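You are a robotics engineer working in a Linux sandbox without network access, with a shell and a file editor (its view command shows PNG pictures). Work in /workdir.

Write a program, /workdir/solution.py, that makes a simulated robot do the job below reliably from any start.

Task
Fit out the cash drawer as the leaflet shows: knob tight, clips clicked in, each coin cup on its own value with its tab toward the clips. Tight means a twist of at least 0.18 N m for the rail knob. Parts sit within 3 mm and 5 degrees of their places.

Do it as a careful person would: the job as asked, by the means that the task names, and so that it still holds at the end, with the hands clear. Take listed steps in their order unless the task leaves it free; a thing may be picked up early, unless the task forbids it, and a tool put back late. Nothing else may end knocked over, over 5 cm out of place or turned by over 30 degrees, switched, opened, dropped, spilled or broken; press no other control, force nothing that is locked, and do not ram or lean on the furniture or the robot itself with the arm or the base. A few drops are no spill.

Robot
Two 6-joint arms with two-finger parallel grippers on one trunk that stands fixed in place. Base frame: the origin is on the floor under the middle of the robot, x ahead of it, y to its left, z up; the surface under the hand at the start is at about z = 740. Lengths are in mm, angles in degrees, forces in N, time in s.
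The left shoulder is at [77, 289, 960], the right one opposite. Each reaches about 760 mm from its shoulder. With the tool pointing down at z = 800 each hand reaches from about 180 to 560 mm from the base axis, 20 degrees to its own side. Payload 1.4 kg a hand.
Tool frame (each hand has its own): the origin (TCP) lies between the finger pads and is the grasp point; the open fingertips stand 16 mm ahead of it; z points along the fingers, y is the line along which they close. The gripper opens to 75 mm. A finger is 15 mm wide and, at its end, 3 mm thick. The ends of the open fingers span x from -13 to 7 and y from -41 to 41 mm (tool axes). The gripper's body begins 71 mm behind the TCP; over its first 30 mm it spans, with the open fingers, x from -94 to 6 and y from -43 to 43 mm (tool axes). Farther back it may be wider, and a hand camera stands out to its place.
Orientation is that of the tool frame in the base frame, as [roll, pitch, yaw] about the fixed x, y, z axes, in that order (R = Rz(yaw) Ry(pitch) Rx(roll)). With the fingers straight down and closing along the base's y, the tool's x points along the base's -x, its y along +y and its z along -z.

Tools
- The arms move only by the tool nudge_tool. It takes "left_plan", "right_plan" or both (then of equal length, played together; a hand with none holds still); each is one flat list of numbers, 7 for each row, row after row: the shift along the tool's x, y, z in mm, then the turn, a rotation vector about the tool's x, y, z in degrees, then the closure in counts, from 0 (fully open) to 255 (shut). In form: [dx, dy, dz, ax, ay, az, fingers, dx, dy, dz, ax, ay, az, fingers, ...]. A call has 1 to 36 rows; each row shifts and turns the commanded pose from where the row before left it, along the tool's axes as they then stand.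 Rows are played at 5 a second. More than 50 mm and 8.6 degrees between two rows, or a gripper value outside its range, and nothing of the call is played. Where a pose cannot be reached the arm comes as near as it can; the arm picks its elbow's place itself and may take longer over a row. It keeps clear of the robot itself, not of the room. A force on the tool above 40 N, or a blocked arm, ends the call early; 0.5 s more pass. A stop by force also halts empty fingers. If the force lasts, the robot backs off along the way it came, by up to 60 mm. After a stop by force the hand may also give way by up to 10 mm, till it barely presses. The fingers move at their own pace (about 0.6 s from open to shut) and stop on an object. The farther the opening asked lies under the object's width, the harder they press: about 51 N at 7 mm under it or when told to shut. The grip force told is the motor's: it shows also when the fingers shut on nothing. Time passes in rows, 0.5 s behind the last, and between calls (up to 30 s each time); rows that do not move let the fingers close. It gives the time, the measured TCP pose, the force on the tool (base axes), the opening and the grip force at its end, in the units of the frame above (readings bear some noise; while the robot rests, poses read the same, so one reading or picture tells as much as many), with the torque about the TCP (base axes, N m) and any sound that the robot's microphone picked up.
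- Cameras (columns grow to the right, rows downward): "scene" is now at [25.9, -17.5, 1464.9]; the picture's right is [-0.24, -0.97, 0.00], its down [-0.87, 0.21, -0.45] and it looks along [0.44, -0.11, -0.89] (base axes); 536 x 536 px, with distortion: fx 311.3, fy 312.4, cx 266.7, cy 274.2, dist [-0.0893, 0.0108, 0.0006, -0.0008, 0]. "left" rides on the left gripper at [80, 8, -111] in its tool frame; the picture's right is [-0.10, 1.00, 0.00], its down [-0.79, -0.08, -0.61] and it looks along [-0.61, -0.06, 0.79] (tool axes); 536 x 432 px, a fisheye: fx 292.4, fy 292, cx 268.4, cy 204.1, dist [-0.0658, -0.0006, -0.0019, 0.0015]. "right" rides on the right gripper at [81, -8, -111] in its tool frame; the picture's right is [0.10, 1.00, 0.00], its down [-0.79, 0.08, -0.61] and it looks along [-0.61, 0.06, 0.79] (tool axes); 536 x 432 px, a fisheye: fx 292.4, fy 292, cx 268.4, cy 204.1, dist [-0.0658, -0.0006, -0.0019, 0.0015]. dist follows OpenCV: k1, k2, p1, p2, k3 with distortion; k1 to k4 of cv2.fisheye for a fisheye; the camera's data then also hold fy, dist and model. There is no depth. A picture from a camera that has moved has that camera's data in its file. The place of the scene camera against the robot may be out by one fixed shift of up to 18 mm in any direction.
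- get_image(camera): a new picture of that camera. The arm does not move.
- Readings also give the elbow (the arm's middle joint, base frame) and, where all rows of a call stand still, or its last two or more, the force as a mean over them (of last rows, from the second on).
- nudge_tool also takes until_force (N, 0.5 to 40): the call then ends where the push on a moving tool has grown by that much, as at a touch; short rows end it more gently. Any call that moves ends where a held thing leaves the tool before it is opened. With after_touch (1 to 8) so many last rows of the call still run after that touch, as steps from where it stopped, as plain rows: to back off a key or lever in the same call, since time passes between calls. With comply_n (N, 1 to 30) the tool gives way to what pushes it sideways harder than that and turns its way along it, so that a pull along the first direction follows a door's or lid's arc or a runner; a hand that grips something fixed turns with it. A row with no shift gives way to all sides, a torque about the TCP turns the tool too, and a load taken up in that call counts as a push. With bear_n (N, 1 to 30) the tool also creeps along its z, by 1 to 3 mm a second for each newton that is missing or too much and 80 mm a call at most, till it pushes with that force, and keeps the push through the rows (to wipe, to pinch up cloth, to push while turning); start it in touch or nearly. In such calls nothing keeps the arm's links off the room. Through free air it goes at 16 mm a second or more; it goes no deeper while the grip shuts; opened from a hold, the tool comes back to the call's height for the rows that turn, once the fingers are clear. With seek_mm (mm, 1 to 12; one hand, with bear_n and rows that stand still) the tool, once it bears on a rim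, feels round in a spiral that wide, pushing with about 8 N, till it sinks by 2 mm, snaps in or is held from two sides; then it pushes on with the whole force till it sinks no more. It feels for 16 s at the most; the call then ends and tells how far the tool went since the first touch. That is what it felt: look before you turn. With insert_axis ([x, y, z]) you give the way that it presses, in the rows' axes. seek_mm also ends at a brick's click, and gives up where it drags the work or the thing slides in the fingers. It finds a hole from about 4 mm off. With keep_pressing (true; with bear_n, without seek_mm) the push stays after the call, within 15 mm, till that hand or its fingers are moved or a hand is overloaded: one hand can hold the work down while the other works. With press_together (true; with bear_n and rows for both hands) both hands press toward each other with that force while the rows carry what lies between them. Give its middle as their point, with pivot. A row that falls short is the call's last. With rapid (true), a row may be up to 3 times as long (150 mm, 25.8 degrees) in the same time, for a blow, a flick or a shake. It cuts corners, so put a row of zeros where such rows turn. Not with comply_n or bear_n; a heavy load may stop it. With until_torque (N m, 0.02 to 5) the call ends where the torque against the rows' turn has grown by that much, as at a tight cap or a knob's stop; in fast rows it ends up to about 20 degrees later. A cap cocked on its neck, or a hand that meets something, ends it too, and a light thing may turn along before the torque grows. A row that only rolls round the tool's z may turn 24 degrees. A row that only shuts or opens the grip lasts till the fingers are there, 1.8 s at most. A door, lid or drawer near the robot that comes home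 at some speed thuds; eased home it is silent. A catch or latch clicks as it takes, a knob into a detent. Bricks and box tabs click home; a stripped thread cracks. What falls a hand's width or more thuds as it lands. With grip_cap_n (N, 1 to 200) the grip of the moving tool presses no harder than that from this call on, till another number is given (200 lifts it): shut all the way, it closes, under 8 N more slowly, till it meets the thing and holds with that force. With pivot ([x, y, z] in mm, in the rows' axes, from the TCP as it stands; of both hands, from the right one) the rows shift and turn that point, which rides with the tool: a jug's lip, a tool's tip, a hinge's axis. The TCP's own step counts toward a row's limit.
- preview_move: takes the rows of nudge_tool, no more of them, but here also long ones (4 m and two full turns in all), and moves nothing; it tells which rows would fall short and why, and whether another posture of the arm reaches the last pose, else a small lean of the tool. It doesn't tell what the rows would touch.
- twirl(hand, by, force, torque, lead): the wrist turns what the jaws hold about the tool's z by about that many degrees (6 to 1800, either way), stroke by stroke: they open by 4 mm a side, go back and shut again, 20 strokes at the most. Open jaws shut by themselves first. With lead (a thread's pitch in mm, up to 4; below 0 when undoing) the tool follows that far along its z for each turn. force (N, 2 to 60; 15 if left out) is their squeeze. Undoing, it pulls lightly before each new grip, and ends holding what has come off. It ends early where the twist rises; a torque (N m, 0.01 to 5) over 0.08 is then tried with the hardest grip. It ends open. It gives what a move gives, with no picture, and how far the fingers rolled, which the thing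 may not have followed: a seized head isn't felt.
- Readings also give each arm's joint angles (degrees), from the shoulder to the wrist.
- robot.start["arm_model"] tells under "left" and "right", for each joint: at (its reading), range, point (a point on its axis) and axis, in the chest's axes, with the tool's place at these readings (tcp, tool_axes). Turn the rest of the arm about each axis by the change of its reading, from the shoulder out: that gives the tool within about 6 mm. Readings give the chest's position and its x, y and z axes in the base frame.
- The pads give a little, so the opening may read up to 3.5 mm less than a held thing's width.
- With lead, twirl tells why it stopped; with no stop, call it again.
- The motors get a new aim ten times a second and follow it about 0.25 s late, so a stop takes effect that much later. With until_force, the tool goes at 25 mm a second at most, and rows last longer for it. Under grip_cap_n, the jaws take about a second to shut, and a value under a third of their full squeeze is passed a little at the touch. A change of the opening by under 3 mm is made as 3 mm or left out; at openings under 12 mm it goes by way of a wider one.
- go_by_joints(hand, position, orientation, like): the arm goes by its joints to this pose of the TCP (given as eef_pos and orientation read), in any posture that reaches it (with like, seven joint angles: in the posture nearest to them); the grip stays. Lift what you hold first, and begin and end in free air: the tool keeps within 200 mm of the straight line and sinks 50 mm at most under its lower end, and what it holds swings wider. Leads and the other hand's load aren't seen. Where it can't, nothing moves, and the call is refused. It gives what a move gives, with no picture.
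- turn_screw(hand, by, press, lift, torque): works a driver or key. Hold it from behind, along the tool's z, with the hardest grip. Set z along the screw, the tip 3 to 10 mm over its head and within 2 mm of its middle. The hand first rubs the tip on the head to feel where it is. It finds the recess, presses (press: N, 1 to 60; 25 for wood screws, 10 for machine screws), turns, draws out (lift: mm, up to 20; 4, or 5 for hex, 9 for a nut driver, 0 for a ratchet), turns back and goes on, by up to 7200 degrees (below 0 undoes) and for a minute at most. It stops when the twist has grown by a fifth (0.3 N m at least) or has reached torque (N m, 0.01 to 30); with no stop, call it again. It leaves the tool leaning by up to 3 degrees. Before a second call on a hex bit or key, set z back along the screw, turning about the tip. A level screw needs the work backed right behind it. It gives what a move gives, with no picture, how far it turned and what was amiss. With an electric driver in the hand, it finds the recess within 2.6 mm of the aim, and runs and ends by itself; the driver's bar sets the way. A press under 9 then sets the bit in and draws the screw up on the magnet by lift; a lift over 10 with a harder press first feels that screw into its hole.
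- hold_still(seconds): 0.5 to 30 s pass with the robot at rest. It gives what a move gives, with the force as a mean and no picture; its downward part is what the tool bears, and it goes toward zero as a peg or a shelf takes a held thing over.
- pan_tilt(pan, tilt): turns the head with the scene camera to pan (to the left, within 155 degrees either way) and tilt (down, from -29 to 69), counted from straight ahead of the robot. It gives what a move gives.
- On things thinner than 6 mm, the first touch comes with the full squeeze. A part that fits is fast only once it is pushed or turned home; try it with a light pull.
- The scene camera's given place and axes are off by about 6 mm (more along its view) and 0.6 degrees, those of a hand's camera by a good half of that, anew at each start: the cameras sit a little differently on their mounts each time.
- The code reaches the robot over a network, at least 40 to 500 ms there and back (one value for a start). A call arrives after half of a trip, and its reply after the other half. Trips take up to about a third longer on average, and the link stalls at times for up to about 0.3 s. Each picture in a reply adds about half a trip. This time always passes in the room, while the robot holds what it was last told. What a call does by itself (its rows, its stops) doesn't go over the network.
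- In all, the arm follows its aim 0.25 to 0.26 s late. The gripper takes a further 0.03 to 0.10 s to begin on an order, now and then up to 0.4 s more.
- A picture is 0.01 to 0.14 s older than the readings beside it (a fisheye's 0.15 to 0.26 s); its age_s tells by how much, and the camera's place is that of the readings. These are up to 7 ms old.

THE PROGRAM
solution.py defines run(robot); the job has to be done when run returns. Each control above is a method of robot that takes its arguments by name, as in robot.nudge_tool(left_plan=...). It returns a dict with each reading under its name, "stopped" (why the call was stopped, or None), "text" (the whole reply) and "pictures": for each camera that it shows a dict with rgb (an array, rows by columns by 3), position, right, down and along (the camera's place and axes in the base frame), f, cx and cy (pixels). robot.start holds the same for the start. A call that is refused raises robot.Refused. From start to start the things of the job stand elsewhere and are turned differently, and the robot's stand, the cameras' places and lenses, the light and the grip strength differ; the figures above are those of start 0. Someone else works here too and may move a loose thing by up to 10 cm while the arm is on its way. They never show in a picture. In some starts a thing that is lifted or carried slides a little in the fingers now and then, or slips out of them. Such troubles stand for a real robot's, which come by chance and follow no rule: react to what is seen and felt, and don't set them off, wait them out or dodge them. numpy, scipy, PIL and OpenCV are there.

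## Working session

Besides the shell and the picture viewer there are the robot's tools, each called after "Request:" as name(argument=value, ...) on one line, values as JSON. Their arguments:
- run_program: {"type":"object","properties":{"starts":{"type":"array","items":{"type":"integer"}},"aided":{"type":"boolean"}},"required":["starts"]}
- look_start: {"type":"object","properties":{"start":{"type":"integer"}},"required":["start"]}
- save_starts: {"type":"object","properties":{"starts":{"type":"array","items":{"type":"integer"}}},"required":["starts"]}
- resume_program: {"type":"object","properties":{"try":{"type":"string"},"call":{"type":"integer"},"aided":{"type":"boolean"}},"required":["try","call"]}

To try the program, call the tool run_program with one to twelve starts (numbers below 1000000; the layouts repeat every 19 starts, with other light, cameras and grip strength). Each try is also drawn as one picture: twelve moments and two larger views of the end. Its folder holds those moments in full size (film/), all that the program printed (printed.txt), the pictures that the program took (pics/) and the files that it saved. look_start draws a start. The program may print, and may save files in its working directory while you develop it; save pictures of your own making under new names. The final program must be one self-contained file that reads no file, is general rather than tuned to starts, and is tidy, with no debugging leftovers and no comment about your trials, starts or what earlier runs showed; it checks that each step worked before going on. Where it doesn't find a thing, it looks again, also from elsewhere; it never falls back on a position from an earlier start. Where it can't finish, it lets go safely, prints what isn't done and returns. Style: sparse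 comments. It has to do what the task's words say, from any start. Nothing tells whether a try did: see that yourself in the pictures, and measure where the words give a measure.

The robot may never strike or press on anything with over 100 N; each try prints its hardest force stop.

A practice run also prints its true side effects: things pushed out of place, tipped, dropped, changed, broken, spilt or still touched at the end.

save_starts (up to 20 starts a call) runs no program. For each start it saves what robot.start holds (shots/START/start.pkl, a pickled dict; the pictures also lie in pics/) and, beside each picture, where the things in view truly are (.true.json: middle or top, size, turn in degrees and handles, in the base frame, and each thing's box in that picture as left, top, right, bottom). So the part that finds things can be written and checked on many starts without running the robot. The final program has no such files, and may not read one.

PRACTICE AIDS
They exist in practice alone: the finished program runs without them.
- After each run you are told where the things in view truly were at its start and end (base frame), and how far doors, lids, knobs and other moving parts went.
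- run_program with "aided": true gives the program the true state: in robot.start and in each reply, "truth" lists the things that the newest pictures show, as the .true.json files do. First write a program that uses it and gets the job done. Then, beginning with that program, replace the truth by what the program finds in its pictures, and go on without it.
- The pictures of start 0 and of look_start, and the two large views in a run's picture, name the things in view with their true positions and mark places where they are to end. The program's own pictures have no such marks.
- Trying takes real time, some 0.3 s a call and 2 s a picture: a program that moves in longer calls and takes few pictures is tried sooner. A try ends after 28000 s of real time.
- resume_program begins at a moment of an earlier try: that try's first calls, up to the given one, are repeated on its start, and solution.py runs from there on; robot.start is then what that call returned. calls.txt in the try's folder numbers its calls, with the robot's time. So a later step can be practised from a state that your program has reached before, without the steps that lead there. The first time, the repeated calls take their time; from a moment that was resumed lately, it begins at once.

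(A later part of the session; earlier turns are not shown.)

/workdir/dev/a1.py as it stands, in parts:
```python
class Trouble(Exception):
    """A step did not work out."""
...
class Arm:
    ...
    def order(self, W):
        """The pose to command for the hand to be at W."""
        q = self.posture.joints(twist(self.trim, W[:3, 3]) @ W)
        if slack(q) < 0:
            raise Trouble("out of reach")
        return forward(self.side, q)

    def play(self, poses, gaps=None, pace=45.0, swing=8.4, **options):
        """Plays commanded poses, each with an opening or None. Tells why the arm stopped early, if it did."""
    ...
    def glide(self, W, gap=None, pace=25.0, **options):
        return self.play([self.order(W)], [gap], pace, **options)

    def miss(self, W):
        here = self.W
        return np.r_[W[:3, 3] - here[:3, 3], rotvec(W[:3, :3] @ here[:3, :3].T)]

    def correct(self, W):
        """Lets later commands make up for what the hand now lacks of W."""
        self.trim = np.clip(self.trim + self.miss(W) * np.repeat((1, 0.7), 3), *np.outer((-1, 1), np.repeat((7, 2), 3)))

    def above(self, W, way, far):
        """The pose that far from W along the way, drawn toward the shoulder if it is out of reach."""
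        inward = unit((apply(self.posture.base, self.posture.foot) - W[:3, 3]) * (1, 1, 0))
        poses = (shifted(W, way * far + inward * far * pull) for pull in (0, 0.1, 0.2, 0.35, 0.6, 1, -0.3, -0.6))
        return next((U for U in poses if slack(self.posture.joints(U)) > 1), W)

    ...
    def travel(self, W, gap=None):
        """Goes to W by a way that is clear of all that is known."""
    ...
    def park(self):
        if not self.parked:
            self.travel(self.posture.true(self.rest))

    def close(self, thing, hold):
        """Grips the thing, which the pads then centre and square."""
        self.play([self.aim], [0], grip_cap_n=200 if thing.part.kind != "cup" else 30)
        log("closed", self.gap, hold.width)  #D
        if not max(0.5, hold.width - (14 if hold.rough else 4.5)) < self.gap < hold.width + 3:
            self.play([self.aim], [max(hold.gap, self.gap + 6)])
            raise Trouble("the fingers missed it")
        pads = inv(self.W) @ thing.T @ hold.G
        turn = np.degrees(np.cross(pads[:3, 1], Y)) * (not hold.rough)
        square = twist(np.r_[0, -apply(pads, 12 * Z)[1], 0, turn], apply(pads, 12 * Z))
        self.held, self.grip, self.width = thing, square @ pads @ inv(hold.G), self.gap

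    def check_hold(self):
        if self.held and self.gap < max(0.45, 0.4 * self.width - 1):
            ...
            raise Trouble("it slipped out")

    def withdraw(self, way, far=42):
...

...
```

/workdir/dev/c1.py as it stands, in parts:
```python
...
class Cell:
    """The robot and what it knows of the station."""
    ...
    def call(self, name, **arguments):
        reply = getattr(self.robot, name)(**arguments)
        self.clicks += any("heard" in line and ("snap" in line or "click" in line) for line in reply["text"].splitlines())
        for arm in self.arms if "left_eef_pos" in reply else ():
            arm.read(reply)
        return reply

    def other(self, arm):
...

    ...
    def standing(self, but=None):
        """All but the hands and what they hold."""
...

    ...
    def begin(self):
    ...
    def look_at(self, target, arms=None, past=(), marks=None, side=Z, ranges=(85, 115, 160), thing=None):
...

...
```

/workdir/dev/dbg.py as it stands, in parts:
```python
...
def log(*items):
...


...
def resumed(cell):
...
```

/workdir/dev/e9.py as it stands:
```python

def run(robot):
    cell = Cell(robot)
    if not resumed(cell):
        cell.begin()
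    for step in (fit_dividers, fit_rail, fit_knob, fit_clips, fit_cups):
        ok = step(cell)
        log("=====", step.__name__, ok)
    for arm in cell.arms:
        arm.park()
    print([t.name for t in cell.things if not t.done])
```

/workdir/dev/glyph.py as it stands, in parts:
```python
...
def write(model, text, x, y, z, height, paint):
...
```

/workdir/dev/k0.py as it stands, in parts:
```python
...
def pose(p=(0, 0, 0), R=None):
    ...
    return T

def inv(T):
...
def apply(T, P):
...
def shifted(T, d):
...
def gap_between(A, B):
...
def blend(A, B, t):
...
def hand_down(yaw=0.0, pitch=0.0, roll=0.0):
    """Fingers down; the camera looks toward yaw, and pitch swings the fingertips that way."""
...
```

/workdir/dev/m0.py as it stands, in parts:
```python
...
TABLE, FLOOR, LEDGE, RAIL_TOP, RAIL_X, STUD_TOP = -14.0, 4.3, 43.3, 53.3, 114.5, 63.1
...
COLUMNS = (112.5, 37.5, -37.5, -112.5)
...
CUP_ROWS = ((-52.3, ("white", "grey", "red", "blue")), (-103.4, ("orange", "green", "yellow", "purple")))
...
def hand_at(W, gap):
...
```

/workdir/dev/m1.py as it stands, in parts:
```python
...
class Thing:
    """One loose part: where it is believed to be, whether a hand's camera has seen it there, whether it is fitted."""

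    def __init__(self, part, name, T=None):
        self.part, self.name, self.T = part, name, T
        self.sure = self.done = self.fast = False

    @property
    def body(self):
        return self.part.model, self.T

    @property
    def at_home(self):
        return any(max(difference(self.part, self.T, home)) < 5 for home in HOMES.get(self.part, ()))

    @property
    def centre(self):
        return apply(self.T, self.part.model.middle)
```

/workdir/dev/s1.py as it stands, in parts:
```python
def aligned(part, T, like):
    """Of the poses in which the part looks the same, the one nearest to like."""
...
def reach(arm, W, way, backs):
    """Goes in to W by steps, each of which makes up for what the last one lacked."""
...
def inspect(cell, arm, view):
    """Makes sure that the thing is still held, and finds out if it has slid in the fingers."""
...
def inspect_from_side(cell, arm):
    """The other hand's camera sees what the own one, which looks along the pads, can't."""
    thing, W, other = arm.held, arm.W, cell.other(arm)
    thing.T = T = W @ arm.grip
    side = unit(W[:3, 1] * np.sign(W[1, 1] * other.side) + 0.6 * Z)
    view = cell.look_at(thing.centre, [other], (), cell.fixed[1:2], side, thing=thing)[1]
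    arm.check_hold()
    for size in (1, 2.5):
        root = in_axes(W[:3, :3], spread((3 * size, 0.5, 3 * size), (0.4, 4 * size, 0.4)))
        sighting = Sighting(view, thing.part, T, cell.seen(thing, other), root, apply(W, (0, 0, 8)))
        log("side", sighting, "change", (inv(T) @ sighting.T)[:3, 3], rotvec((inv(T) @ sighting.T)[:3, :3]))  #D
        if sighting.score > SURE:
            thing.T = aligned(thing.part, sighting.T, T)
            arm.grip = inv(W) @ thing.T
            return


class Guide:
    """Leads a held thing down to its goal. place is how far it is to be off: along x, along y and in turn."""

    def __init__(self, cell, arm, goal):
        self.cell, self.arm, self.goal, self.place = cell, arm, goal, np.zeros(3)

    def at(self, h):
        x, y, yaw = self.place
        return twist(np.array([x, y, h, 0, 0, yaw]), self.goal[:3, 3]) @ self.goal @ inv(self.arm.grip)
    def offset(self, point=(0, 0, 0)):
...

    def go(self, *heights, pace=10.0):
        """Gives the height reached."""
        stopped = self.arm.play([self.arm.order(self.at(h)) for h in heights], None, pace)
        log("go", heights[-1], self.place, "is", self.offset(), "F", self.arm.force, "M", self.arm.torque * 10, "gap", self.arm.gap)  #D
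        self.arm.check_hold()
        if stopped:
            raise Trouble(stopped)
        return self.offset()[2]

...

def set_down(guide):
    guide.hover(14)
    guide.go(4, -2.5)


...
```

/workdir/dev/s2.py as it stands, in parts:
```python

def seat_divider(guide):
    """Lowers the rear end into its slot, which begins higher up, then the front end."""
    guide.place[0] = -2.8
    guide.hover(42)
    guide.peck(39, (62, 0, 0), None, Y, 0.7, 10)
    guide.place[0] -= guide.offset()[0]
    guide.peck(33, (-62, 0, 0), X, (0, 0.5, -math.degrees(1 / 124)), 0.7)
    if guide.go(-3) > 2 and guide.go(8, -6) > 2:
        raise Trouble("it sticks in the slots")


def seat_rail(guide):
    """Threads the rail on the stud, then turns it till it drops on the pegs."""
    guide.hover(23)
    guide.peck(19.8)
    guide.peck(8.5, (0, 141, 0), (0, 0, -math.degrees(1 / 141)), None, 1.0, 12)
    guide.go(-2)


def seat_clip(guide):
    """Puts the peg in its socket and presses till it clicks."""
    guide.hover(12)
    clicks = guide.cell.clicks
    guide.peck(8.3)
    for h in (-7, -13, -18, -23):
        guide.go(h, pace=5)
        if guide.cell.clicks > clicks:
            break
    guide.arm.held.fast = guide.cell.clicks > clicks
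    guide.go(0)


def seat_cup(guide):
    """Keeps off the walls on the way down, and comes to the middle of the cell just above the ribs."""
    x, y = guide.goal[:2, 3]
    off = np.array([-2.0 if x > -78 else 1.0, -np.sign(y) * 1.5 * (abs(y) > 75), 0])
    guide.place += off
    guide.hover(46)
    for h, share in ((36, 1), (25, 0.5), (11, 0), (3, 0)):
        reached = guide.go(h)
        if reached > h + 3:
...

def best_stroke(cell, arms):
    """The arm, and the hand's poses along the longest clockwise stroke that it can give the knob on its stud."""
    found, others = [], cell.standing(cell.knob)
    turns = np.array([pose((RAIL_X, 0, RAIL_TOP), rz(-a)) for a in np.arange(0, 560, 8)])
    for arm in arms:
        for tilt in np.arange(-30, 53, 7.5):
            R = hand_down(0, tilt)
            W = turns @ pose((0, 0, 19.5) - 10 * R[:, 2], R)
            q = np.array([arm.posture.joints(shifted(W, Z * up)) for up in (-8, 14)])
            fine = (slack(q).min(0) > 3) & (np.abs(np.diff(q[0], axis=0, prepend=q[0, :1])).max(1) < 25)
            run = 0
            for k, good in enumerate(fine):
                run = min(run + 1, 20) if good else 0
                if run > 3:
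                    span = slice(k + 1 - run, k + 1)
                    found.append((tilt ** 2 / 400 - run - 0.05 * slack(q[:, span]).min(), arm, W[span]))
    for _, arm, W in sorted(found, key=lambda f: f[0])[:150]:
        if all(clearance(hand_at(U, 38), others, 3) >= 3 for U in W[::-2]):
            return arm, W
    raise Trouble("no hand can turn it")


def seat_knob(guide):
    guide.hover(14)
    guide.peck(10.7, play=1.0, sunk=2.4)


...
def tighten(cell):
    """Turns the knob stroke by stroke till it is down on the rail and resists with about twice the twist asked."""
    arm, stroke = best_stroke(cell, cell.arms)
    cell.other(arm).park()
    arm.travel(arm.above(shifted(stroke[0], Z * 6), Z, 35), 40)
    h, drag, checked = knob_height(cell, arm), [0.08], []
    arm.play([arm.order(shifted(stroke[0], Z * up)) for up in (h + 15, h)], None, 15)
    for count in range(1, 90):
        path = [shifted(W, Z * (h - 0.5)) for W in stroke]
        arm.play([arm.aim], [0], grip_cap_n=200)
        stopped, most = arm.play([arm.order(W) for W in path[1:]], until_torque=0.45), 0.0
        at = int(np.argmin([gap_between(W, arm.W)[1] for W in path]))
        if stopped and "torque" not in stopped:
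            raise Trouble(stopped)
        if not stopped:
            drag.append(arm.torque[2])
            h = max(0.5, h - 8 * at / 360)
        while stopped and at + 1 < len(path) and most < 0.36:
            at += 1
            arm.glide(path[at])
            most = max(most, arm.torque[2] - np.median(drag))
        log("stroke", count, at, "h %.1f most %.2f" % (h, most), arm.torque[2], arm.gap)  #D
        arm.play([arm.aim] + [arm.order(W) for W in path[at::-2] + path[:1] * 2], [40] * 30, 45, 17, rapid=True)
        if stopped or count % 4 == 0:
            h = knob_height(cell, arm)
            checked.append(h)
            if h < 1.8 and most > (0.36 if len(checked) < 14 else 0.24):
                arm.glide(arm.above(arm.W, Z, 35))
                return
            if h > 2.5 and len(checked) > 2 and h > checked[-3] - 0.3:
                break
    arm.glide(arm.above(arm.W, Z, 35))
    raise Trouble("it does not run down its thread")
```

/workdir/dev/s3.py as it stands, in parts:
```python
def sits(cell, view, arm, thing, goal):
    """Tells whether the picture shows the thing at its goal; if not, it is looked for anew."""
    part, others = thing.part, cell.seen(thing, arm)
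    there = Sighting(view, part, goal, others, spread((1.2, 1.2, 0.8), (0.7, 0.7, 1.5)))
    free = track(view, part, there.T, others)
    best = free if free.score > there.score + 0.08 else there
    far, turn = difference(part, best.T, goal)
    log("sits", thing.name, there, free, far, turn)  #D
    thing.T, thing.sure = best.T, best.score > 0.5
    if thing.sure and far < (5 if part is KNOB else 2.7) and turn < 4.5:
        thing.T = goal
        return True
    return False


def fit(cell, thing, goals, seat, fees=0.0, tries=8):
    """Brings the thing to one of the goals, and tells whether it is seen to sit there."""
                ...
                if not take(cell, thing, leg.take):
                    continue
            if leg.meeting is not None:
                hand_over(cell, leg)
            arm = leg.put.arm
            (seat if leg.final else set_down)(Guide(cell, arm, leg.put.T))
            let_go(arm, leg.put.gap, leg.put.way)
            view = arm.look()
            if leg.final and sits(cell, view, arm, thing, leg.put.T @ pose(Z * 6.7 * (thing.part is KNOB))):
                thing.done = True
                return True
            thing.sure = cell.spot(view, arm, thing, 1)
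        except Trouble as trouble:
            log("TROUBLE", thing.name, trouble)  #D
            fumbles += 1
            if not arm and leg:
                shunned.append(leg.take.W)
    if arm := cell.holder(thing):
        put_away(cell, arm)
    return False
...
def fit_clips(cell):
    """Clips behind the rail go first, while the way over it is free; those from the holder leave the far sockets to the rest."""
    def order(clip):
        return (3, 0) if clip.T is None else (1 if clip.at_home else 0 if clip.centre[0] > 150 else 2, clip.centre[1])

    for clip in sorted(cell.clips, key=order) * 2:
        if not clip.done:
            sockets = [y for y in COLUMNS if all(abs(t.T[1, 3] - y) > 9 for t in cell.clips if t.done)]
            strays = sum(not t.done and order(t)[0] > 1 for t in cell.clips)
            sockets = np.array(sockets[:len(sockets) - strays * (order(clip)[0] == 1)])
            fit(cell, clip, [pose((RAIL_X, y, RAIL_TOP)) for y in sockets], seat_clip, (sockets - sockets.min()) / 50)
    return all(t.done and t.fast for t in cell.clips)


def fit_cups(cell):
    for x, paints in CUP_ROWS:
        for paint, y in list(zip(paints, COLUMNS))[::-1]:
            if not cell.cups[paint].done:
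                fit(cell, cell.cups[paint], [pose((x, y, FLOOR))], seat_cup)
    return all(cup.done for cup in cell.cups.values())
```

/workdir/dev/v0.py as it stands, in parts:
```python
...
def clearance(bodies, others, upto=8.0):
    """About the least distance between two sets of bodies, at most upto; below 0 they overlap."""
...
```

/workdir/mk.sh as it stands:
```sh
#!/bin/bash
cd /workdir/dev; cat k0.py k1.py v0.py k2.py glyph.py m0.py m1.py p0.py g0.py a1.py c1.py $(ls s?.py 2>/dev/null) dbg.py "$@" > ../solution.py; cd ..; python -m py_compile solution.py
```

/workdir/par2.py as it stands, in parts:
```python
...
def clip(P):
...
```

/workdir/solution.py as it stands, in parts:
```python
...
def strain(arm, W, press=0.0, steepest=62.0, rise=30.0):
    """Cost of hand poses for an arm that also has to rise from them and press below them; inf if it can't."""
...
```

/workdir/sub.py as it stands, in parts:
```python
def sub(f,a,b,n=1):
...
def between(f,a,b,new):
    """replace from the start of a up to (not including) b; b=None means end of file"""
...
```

View /workdir/v/a.png

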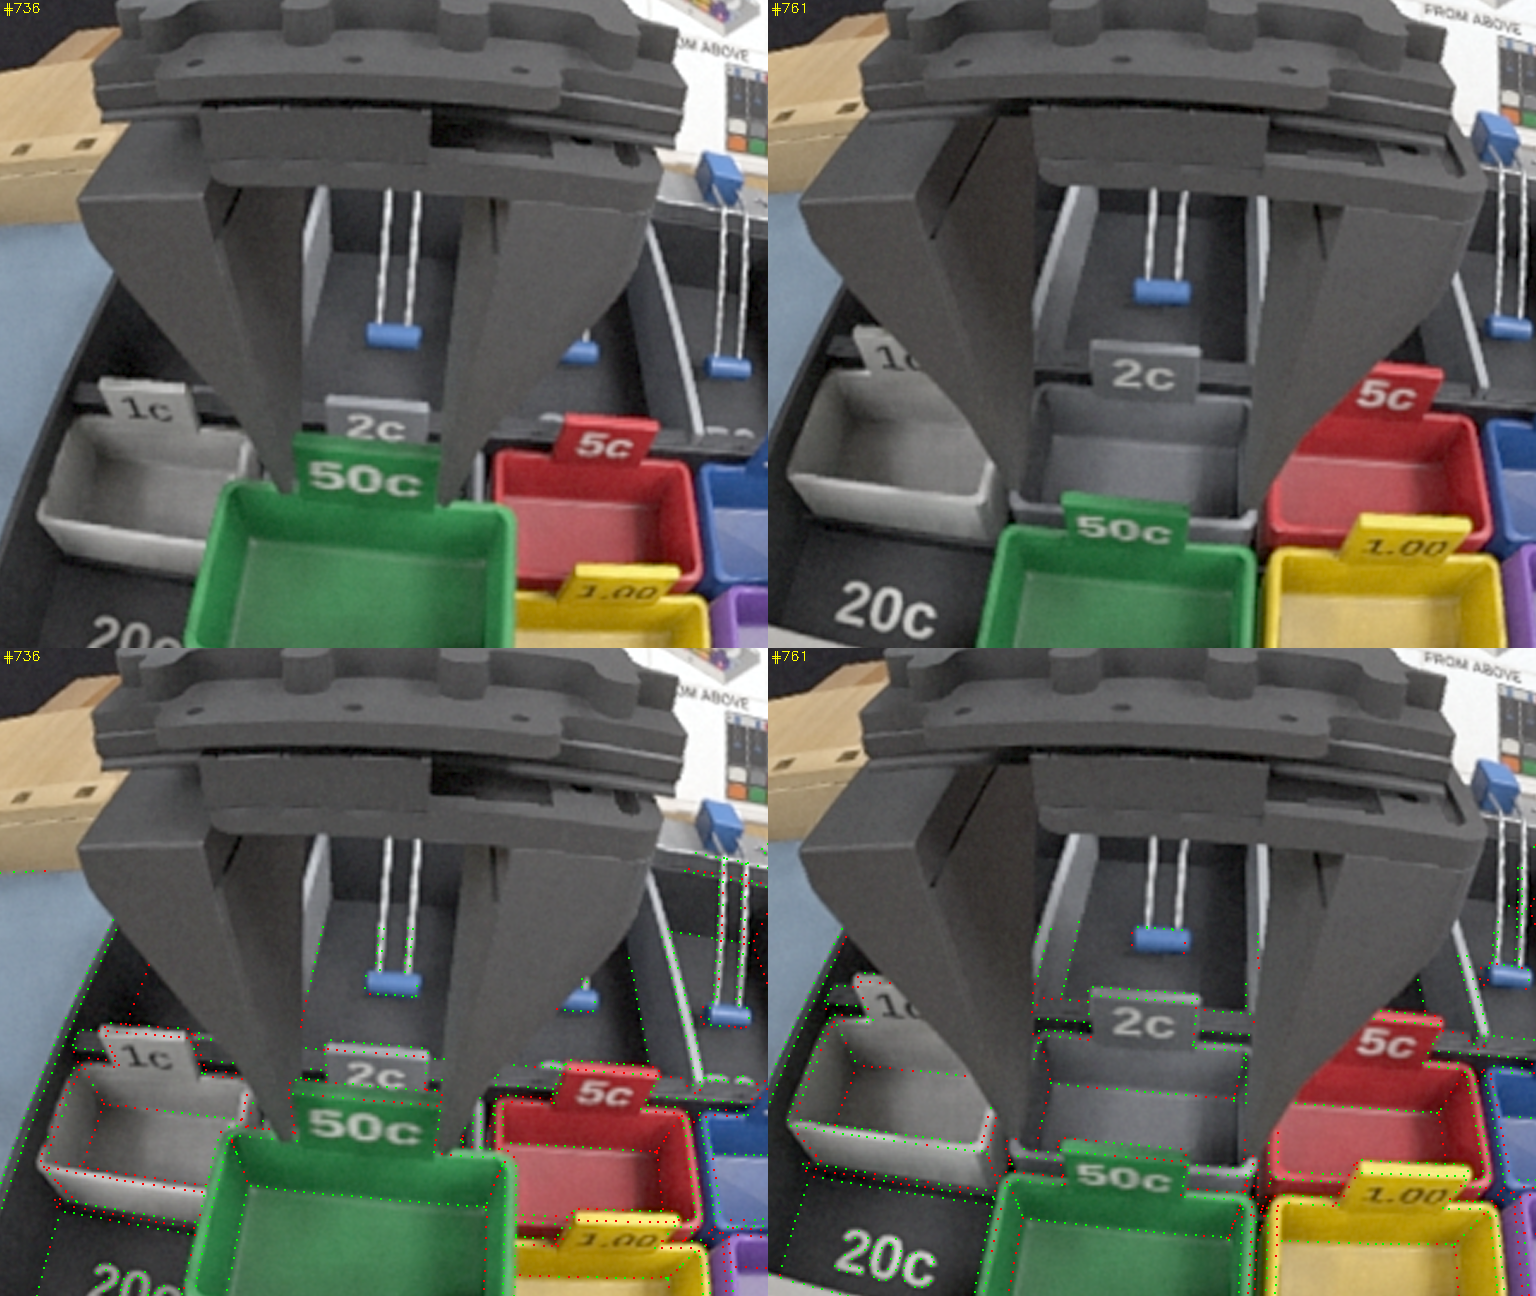

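```bash
cd /workdir && grep -c get_image runs/025_start3/calls.txt; grep " side " runs/025_start3/log.txt | cut -c1-200; cat sub.py; cat dev/m1.py | sed -n 1,48p; python - <<'E'
from sub import *
sub('a1.py','''    def correct(self, W):
        """Lets later commands make up for what the hand now lacks of W."""
        self.trim = np.clip(self.trim + self.miss(W) * np.repeat((1, 0.7), 3), *np.outer((-1, 1), np.repeat((7, 2), 3)))
''','''    def correct(self, W, gain=1.0):
        """Lets later commands make up for what the hand now lacks of W."""
        self.trim = np.clip(self.trim + self.miss(W) * np.repeat((gain, 0.7), 3), *np.outer((-1, 1), np.repeat((7, 2), 3)))
''')
sub('a1.py','''grip_cap_n=200 if thing.part.kind != "cup" else 30)''',''')''')
sub('a1.py','''self.play([self.aim], [0], )''','''self.play([self.aim], [0])''')
sub('s2.py','''arm.play([arm.aim], [0], grip_cap_n=200)''','''arm.play([arm.aim], [0])''')
sub('c1.py','''        reply = getattr(self.robot, name)(**arguments)
''','''        try:
            reply = getattr(self.robot, name)(**arguments)
        except self.robot.Refused as refusal:
            raise Trouble(refusal) from None
''')
between('s1.py','''    def go(self, *heights''','''def set_down''','''    @property
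    def load(self):
        """The upward force on the hand, beyond what friction in the joints feigns."""
        return max(0.0, self.arm.force[2] - 2.5)

    def go(self, *heights, pace=10.0):
        """Gives the height reached. A loaded arm bends more than its joints tell."""
        stopped = self.arm.play([self.arm.order(self.at(h)) for h in heights], None, pace)
        log("go %.1f" % heights[-1], self.place, "is", self.offset(), "F", self.arm.force, "M", self.arm.torque * 10, "gap", self.arm.gap)  #D
        self.arm.check_hold()
        if stopped:
            raise Trouble(stopped)
        return self.offset()[2] + BEND * self.load

    def look(self):
        """Tells by how much the picture corrects the place of the thing."""
        before = self.offset()
        inspect(self.cell, self.arm, self.arm.look(self.cell.fixed[1:2]))
        return np.linalg.norm(self.offset() - before)

    def hover(self, h):
        """Comes to rest at this height, led by the cameras."""
        arm = self.arm
        arm.travel(arm.above(self.at(h), Z, 14))
        for rise in (7, 0):
            self.look()
            if rise and arm.held.part is DIVIDER:
                inspect_from_side(self.cell, arm)
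            self.go(h + rise)
            arm.correct(self.at(h + rise), 0.9 if rise else 0.6)

    def peck(self, rim, point=(0, 0, 0), along_x=X, along_y=Y, play=0.6, tries=25, sunk=2.8, lift=4.0, depth=6.0):
        """Lowers a point of the part on the rim of its hole, each time where the hole most likely is, till it sinks.

        along_x and along_y are the changes of place that move the point by a millimetre that way, or None."""
        free = np.array([along_x is not None, along_y is not None])
        moves = np.array([way for way in (along_x, along_y) if way is not None], float)
        spots = np.stack(np.meshgrid(*[np.arange(-4, 4.1, 0.25)] * len(moves)), -1).reshape(-1, len(moves))
        prior, aim = (1 + (spots ** 2).sum(1) / 2) ** -2.5, np.zeros(len(moves))
        odds = prior
        for count in range(1, tries + 1):
            h = self.go(rim + lift, rim + lift, rim - 1, rim - depth)
            if h > rim - sunk and self.load < 1.5:
                self.arm.trim[2] = max(-8, self.arm.trim[2] - 2)
                h = self.go(rim - depth - 1)
            if h < rim - sunk:
                return
            landed = self.offset(point)[:2][free]
            odds = odds * (1 - 0.9 * np.exp(-((spots - landed) ** 2).sum(1) / (2 * play ** 2)))
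            self.arm.trim[2] += min(2, max(0, self.load - 2.2 * depth) / 3)
            if count % 6 == 0:
                self.go(rim + lift)
                odds = prior if self.look() > 1 else odds
            target = spots[odds.argmax()]
            self.place = self.place + (target - aim + 0.6 * np.clip(aim - landed, -3, 3)) @ moves
            aim = target
        raise Trouble("it does not go in")


''')
sub('s1.py','''class Guide:''','''BEND = 0.22


class Guide:''')
between('s2.py','''def seat_divider''','''def best_stroke''','''def seat_divider(guide):
    """Lowers the rear end into its slot, which begins higher up, then the front end."""
    guide.place[0] = -2.8
    guide.hover(43)
    guide.peck(39, (62, 0, 0), None, Y, 0.7, 11)
    guide.place[0] -= guide.offset()[0]
    guide.peck(33, (-62, 0, 0), X, (0, 0.5, -math.degrees(1 / 124)), 0.7, 17, lift=2.5)
    for h in (19, 8, -3):
        if guide.go(h) > h + 6 and guide.go(h + 9, h - 3) > h + 6:
            raise Trouble("it sticks in the slots")


def seat_rail(guide):
    """Threads the rail on the stud, then turns it till it drops on the pegs."""
    guide.hover(24)
    guide.peck(19.8)
    guide.peck(8.5, (0, 141, 0), (0, 0, -math.degrees(1 / 141)), None, 1.0, 12)
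    guide.go(-2)


def press(cell, arm, W):
    """Presses down from W, ever harder, and tells whether that brought a click. It ends with a light load."""
    clicks, start, down = cell.clicks, arm.W[2, 3], 3.0
    while down < 42:
        before = arm.force[2]
        stopped = arm.glide(shifted(W, -Z * down), None, 5)
        log("press", down, "F", arm.force, "sunk", start - arm.W[2, 3], "gap", arm.gap)  #D
        if stopped or cell.clicks > clicks or arm.force[2] > 32 or start - arm.W[2, 3] - BEND * arm.force[2] > 9:
            break
        down += 2.5 if arm.force[2] - before > 8 else 4.5
    arm.play([blend(arm.aim, arm.reading, 0.7)], None, 8)
    return cell.clicks > clicks


def seat_clip(guide):
    """Puts the peg in its socket and presses till it clicks."""
    guide.hover(12.5)
    clicks = guide.cell.clicks
    guide.peck(8.3)
    if guide.cell.clicks == clicks:
        press(guide.cell, guide.arm, guide.at(-2))
    guide.arm.held.fast = guide.cell.clicks > clicks


def press_clip(cell, clip):
    """Presses a clip that has not clicked home with the shut fingertips."""
    top, others = apply(clip.T, (0, 0, 17.4)), cell.standing(clip)
    turns = np.array([hand_down(yaw, tilt) for yaw in range(-90, 91, 15) for tilt in range(0, 53, 6)])
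    poses = np.array([pose(top - R @ (np.clip(-25 * R[2, 0], -6, 5), 0, 16), R) for R in turns])
    costs = np.array([strain(arm, poses, 30) for arm in cell.arms])
    for a, k in zip(*np.unravel_index(np.argsort(costs, axis=None), costs.shape)):
        if np.isfinite(costs[a, k]) and clearance(hand_at(poses[k], 0), others, 4) >= 4:
            arm, W = cell.arms[a], poses[k]
            cell.other(arm).park()
            arm.travel(arm.above(W, Z, 30), 0)
            arm.look()
            try:
                reach(arm, shifted(W, Z * 5), Z, (10, 0))
                clip.fast = press(cell, arm, W)
            finally:
                arm.withdraw(Z)
            return


def seat_cup(guide):
    """Keeps off the walls till it is between them, then feels for the gap between the ribs."""
    x, y = guide.goal[:2, 3]
    off = np.array([-2.0 if x > -78 else 2.0, -np.sign(y) * 0.7 * (abs(y) > 75), 0])
    guide.place = off
    guide.hover(46)
    for h, share in ((36, 1), (27, x > -78), (19, 0), (12, 0)):
        guide.place = off * share
        reached = guide.go(h)
        if reached > h + 2.5 and guide.load > 3:
            guide.peck(reached, play=1.5, tries=8, depth=5)
        else:
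            guide.arm.correct(guide.at(h), 0.7)
    guide.peck(8.2, play=0.7, tries=30, sunk=2.5, depth=4.5)
    guide.go(-1.5)


''')
sub('s2.py','''guide.peck(10.7, play=1.0, sunk=2.4)''','''guide.peck(10.7, play=1.0, sunk=2.0)''')
sub('s2.py','''if h < 1.8 and most''','''if h < 2.8 and most''')
sub('s2.py','''if h > 2.5 and len(checked) > 2 and h > checked[-3] - 0.3:''','''if h > 2.8 and len(checked) > 3 and h > checked[-4] - 0.5:''')
sub('s3.py','''            if leg.final and sits(cell, view, arm, thing, leg.put.T @ pose(Z * 6.7 * (thing.part is KNOB))):
                thing.done = True
                return True
''','''            goal = leg.put.T @ pose(Z * 6.7 * (thing.part is KNOB))
            if leg.final and (sits(cell, view, arm, thing, goal) or thing.fast):
                thing.T, thing.sure, thing.done = goal, True, True
                return True
''')
sub('s3.py','''    if thing.sure and far < (5 if part is KNOB else 2.7) and turn < 4.5:
        thing.T = goal
        return True
    return False
''','''    return thing.sure and far < (5 if part is KNOB else 2.7) and turn < 4.5
''')
sub('s3.py','''    """Tells whether the picture shows the thing at its goal; if not, it is looked for anew."""''','''    """Updates the thing from a picture, and tells whether it is at its goal."""''')
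sub('s3.py','''(sockets - sockets.min()) / 50)
''','''(sockets - sockets.min()) / 50)
        if clip.done and not clip.fast:
            press_clip(cell, clip)
''')
between('s3.py','''def fit_cups''',None,'''def check(cell):
    """Looks at each fitted part once more, and again from another side at one that seems amiss."""
    doubtful = [thing for thing in cell.things if thing.done]
    for target in ((-70, -75, 20), (50, -75, 30), (-70, 75, 20), (50, 75, 30)):
        arm, view = cell.look_at(target, ranges=(115, 150))
        for thing in [t for t in doubtful if np.linalg.norm(t.centre - target) < 110]:
            goal = thing.T
            if sits(cell, view, arm, thing, goal):
                doubtful.remove(thing)
            thing.T, thing.sure = goal, True
    for thing in doubtful:
        goal, past, thing.done = thing.T, [], False
        while not thing.done and len(past) < 2:
            thing.T = goal
            arm, view = cell.look_at(thing.centre, None, past, thing=thing)
            past.append(view.T[:3, 3])
            thing.done = sits(cell, view, arm, thing, goal) or thing.fast


def fit_cups(cell):
    for x, paints in CUP_ROWS:
        for paint, y in list(zip(paints, COLUMNS))[::-1] * 2:
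            if not cell.cups[paint].done:
                fit(cell, cell.cups[paint], [pose((x, y, FLOOR))], seat_cup)
    check(cell)
    return all(cup.done for cup in cell.cups.values())


def attempt(step, *arguments):
    try:
        return step(*arguments)
    except Trouble as trouble:
        print("%s: %s" % (step.__name__, trouble))
        log("TROUBLE", step.__name__, trouble)  #D


def leave(cell):
    """Lets go of whatever is still held and takes the hands away."""
    for arm in cell.arms:
        if arm.held:
            attempt(put_away, cell, arm)
    for arm in cell.arms * 2:
        if arm.posture and not arm.parked:
            attempt(arm.park)
''')
open('dev/main.py','w').write('''

def run(robot):
    cell = Cell(robot)
    try:
        if not resumed(cell):  #D
            cell.begin()  #U
        for step in (fit_dividers, fit_rail, fit_knob, fit_clips, fit_cups):
            if not any(attempt(step, cell) for _ in range(3)):
                break
            log("=====", step.__name__)  #D
    except Trouble as trouble:
        print("Stopped:", trouble)
    finally:
        leave(cell)
    undone = [t.name for t in cell.things if not (t.done and (t.fast or t.part not in (KNOB, CLIP)))]
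    print("Not done: " + ", ".join(undone) if undone else "The drawer is fitted out.")
''')
E
./mk.sh main.py && echo built
```

```text
129
79 #36 side <0.52 sup0.71 n105 col0.12 bl0.06 sh0.87 [ 36.8 -72.9  59.3] r[ 0.2  0.1 -0.4]> change [-1.1 -0.2 -2.1] [-0.2  0.3  0. ]
79 #36 side <0.52 sup0.71 n105 col0.12 bl0.06 sh0.87 [ 36.8 -72.9  59.3] r[ 0.2  0.1 -0.4]> change [-1.1 -0.2 -2.2] [-0.2  0.3  0. ]
126 #65 side <0.67 sup0.62 n103 col0.55 bl0.06 sh0.85 [ 37.6 -75.1  58. ] r[-0.1 -2.5  0.1]> change [ 0.5 -0.  -1.3] [-0.1 -2.2 -0. ]
162 #88 side <1.01 sup0.86 n107 col0.90 bl0.08 sh0.88 [33.1  3.3 62.1] r[1.1 0.5 0.2]> change [-1.2  0.3 -0.6] [ 0.2 -0.2  0. ]
194 #109 side <0.97 sup0.80 n109 col0.90 bl0.07 sh0.87 [30.4 76.9 61.8] r[0.5 0.3 0. ]> change [-0.7  0.1 -0.9] [ 0.1 -0.3 -0. ]
def sub(f,a,b,n=1):
    f='/workdir/dev/'+f; s=open(f).read(); assert s.count(a)>=1,(f,a); open(f,'w').write(s.replace(a,b,n))
def between(f,a,b,new):
    """replace from the start of a up to (not including) b; b=None means end of file"""
    f='/workdir/dev/'+f; s=open(f).read(); i=s.index(a); j=len(s) if b is None else s.index(b,i+len(a)); open(f,'w').write(s[:i]+new+s[j:])


class Part:
    """A kind of loose part: its model, the solids that show its colour, the ways it can lie and a fee for laying it so."""

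    def __init__(self, kind, model, paint, rests, fees, turns, hulls=None, mass=None):
        self.kind, self.model, self.paint, self.rests, self.turns = kind, model, paint, rests, turns
        self.stands = [(rest, fee) for rest, fee in zip(rests, fees) if fee is not None]
        hulls = hulls or [corners for _, corners, its in model.solids if its == PAINT[paint]]
        self.hulls = sorted(hulls, key=lambda corners: -np.ptp(corners, axis=0).prod())
        self.anchor = (self.hulls[0].min(0) + self.hulls[0].max(0)) / 2
        self.mass = self.anchor if mass is None else np.array(mass, float)


def cup_part(paint):
    model = make_cup(paint)
    body = np.vstack([corners for _, corners, _ in model.solids[1:-1]])
    rests = [np.eye(3), ry(90), ry(-90), rx(90), rx(-90), ry(-153)]
    return Part("cup", model, paint, rests, (0, 3, 3), 360, [np.unique(body, axis=0), model.solids[-1][1]])


DIVIDER = Part("divider", Model().box(-64, 64, -1.95, 1.95, 0, 39, "divider").done(), "divider", [np.eye(3), rx(90)], (None, 0), 180)
RAIL = Part("rail", make_rail(), "steel", [np.eye(3), rx(90)], (0,), 180)
KNOB = Part("knob", make_knob(), "knob", [np.eye(3), rx(180), rx(90), rx(70)], (0, 3, 2), 360, mass=(0, 0, 16))
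CLIP = Part("clip", make_clip(), "clip", [rx(90.7), rx(-90.7), ry(24.3), rx(180)], (0, 0, 0), 360, mass=(-25, 0, -5))
CUPS = {paint: cup_part(paint) for _, paints in CUP_ROWS for paint in paints}
HOMES = {DIVIDER: [pose((-85, y, 0)) for y in (215, 255, 295)], RAIL: [pose((0, 400, 8))],
         CLIP: [pose((135.4, y, 47.7), ry(-2.1)) for y in HOLDER_SOCKETS]}


class Thing:
    """One loose part: where it is believed to be, whether a hand's camera has seen it there, whether it is fitted."""

    def __init__(self, part, name, T=None):
        self.part, self.name, self.T = part, name, T
        self.sure = self.done = self.fast = False

    @property
    def body(self):
        return self.part.model, self.T

    @property
    def at_home(self):
        return any(max(difference(self.part, self.T, home)) < 5 for home in HOMES.get(self.part, ()))

    @property
    def centre(self):
        return apply(self.T, self.part.model.middle)
built
```

```bash
cd /workdir && for n in 0 27 122 158 217 308 473 786; do echo $n $(stat -c %y runs/025_start3/state/$n.pkl | cut -c12-19); done; for d in runs/023_*; do echo $d $(stat -c %y $d/state/0.pkl | cut -c12-19) $(stat -c %y $d/log.txt | cut -c12-19); done
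python - <<'E'
from sub import *
sub('s1.py','''            thing.T = aligned(thing.part, sighting.T, T)
            arm.grip = inv(W) @ thing.T
            return
''','''            found = aligned(thing.part, sighting.T, T)
            thing.T = found if max(gap_between(found, T)) > 3 else blend(T, found, 0.5)
            arm.grip = inv(W) @ thing.T
            return
''')
E
./mk.sh main.py
```

```text
0 01:03:57
27 01:05:16
122 01:09:21
158 01:10:19
217 01:16:30
308 01:19:37
473 01:24:52
786 01:37:59
runs/023_start0 00:12:52 00:15:32
runs/023_start1 00:14:02 00:16:10
runs/023_start11 00:13:19 00:15:49
runs/023_start13 00:13:56 00:15:57
runs/023_start14 00:12:52 00:15:35
runs/023_start2 00:13:23 00:17:07
runs/023_start3 00:13:24 00:15:39
runs/023_start5 00:14:02 00:17:19
runs/023_start6 00:12:52 00:14:56
runs/023_start7 00:14:02 00:16:11
runs/023_start8 00:13:24 00:16:29
runs/023_start9 00:12:52 00:17:12
```

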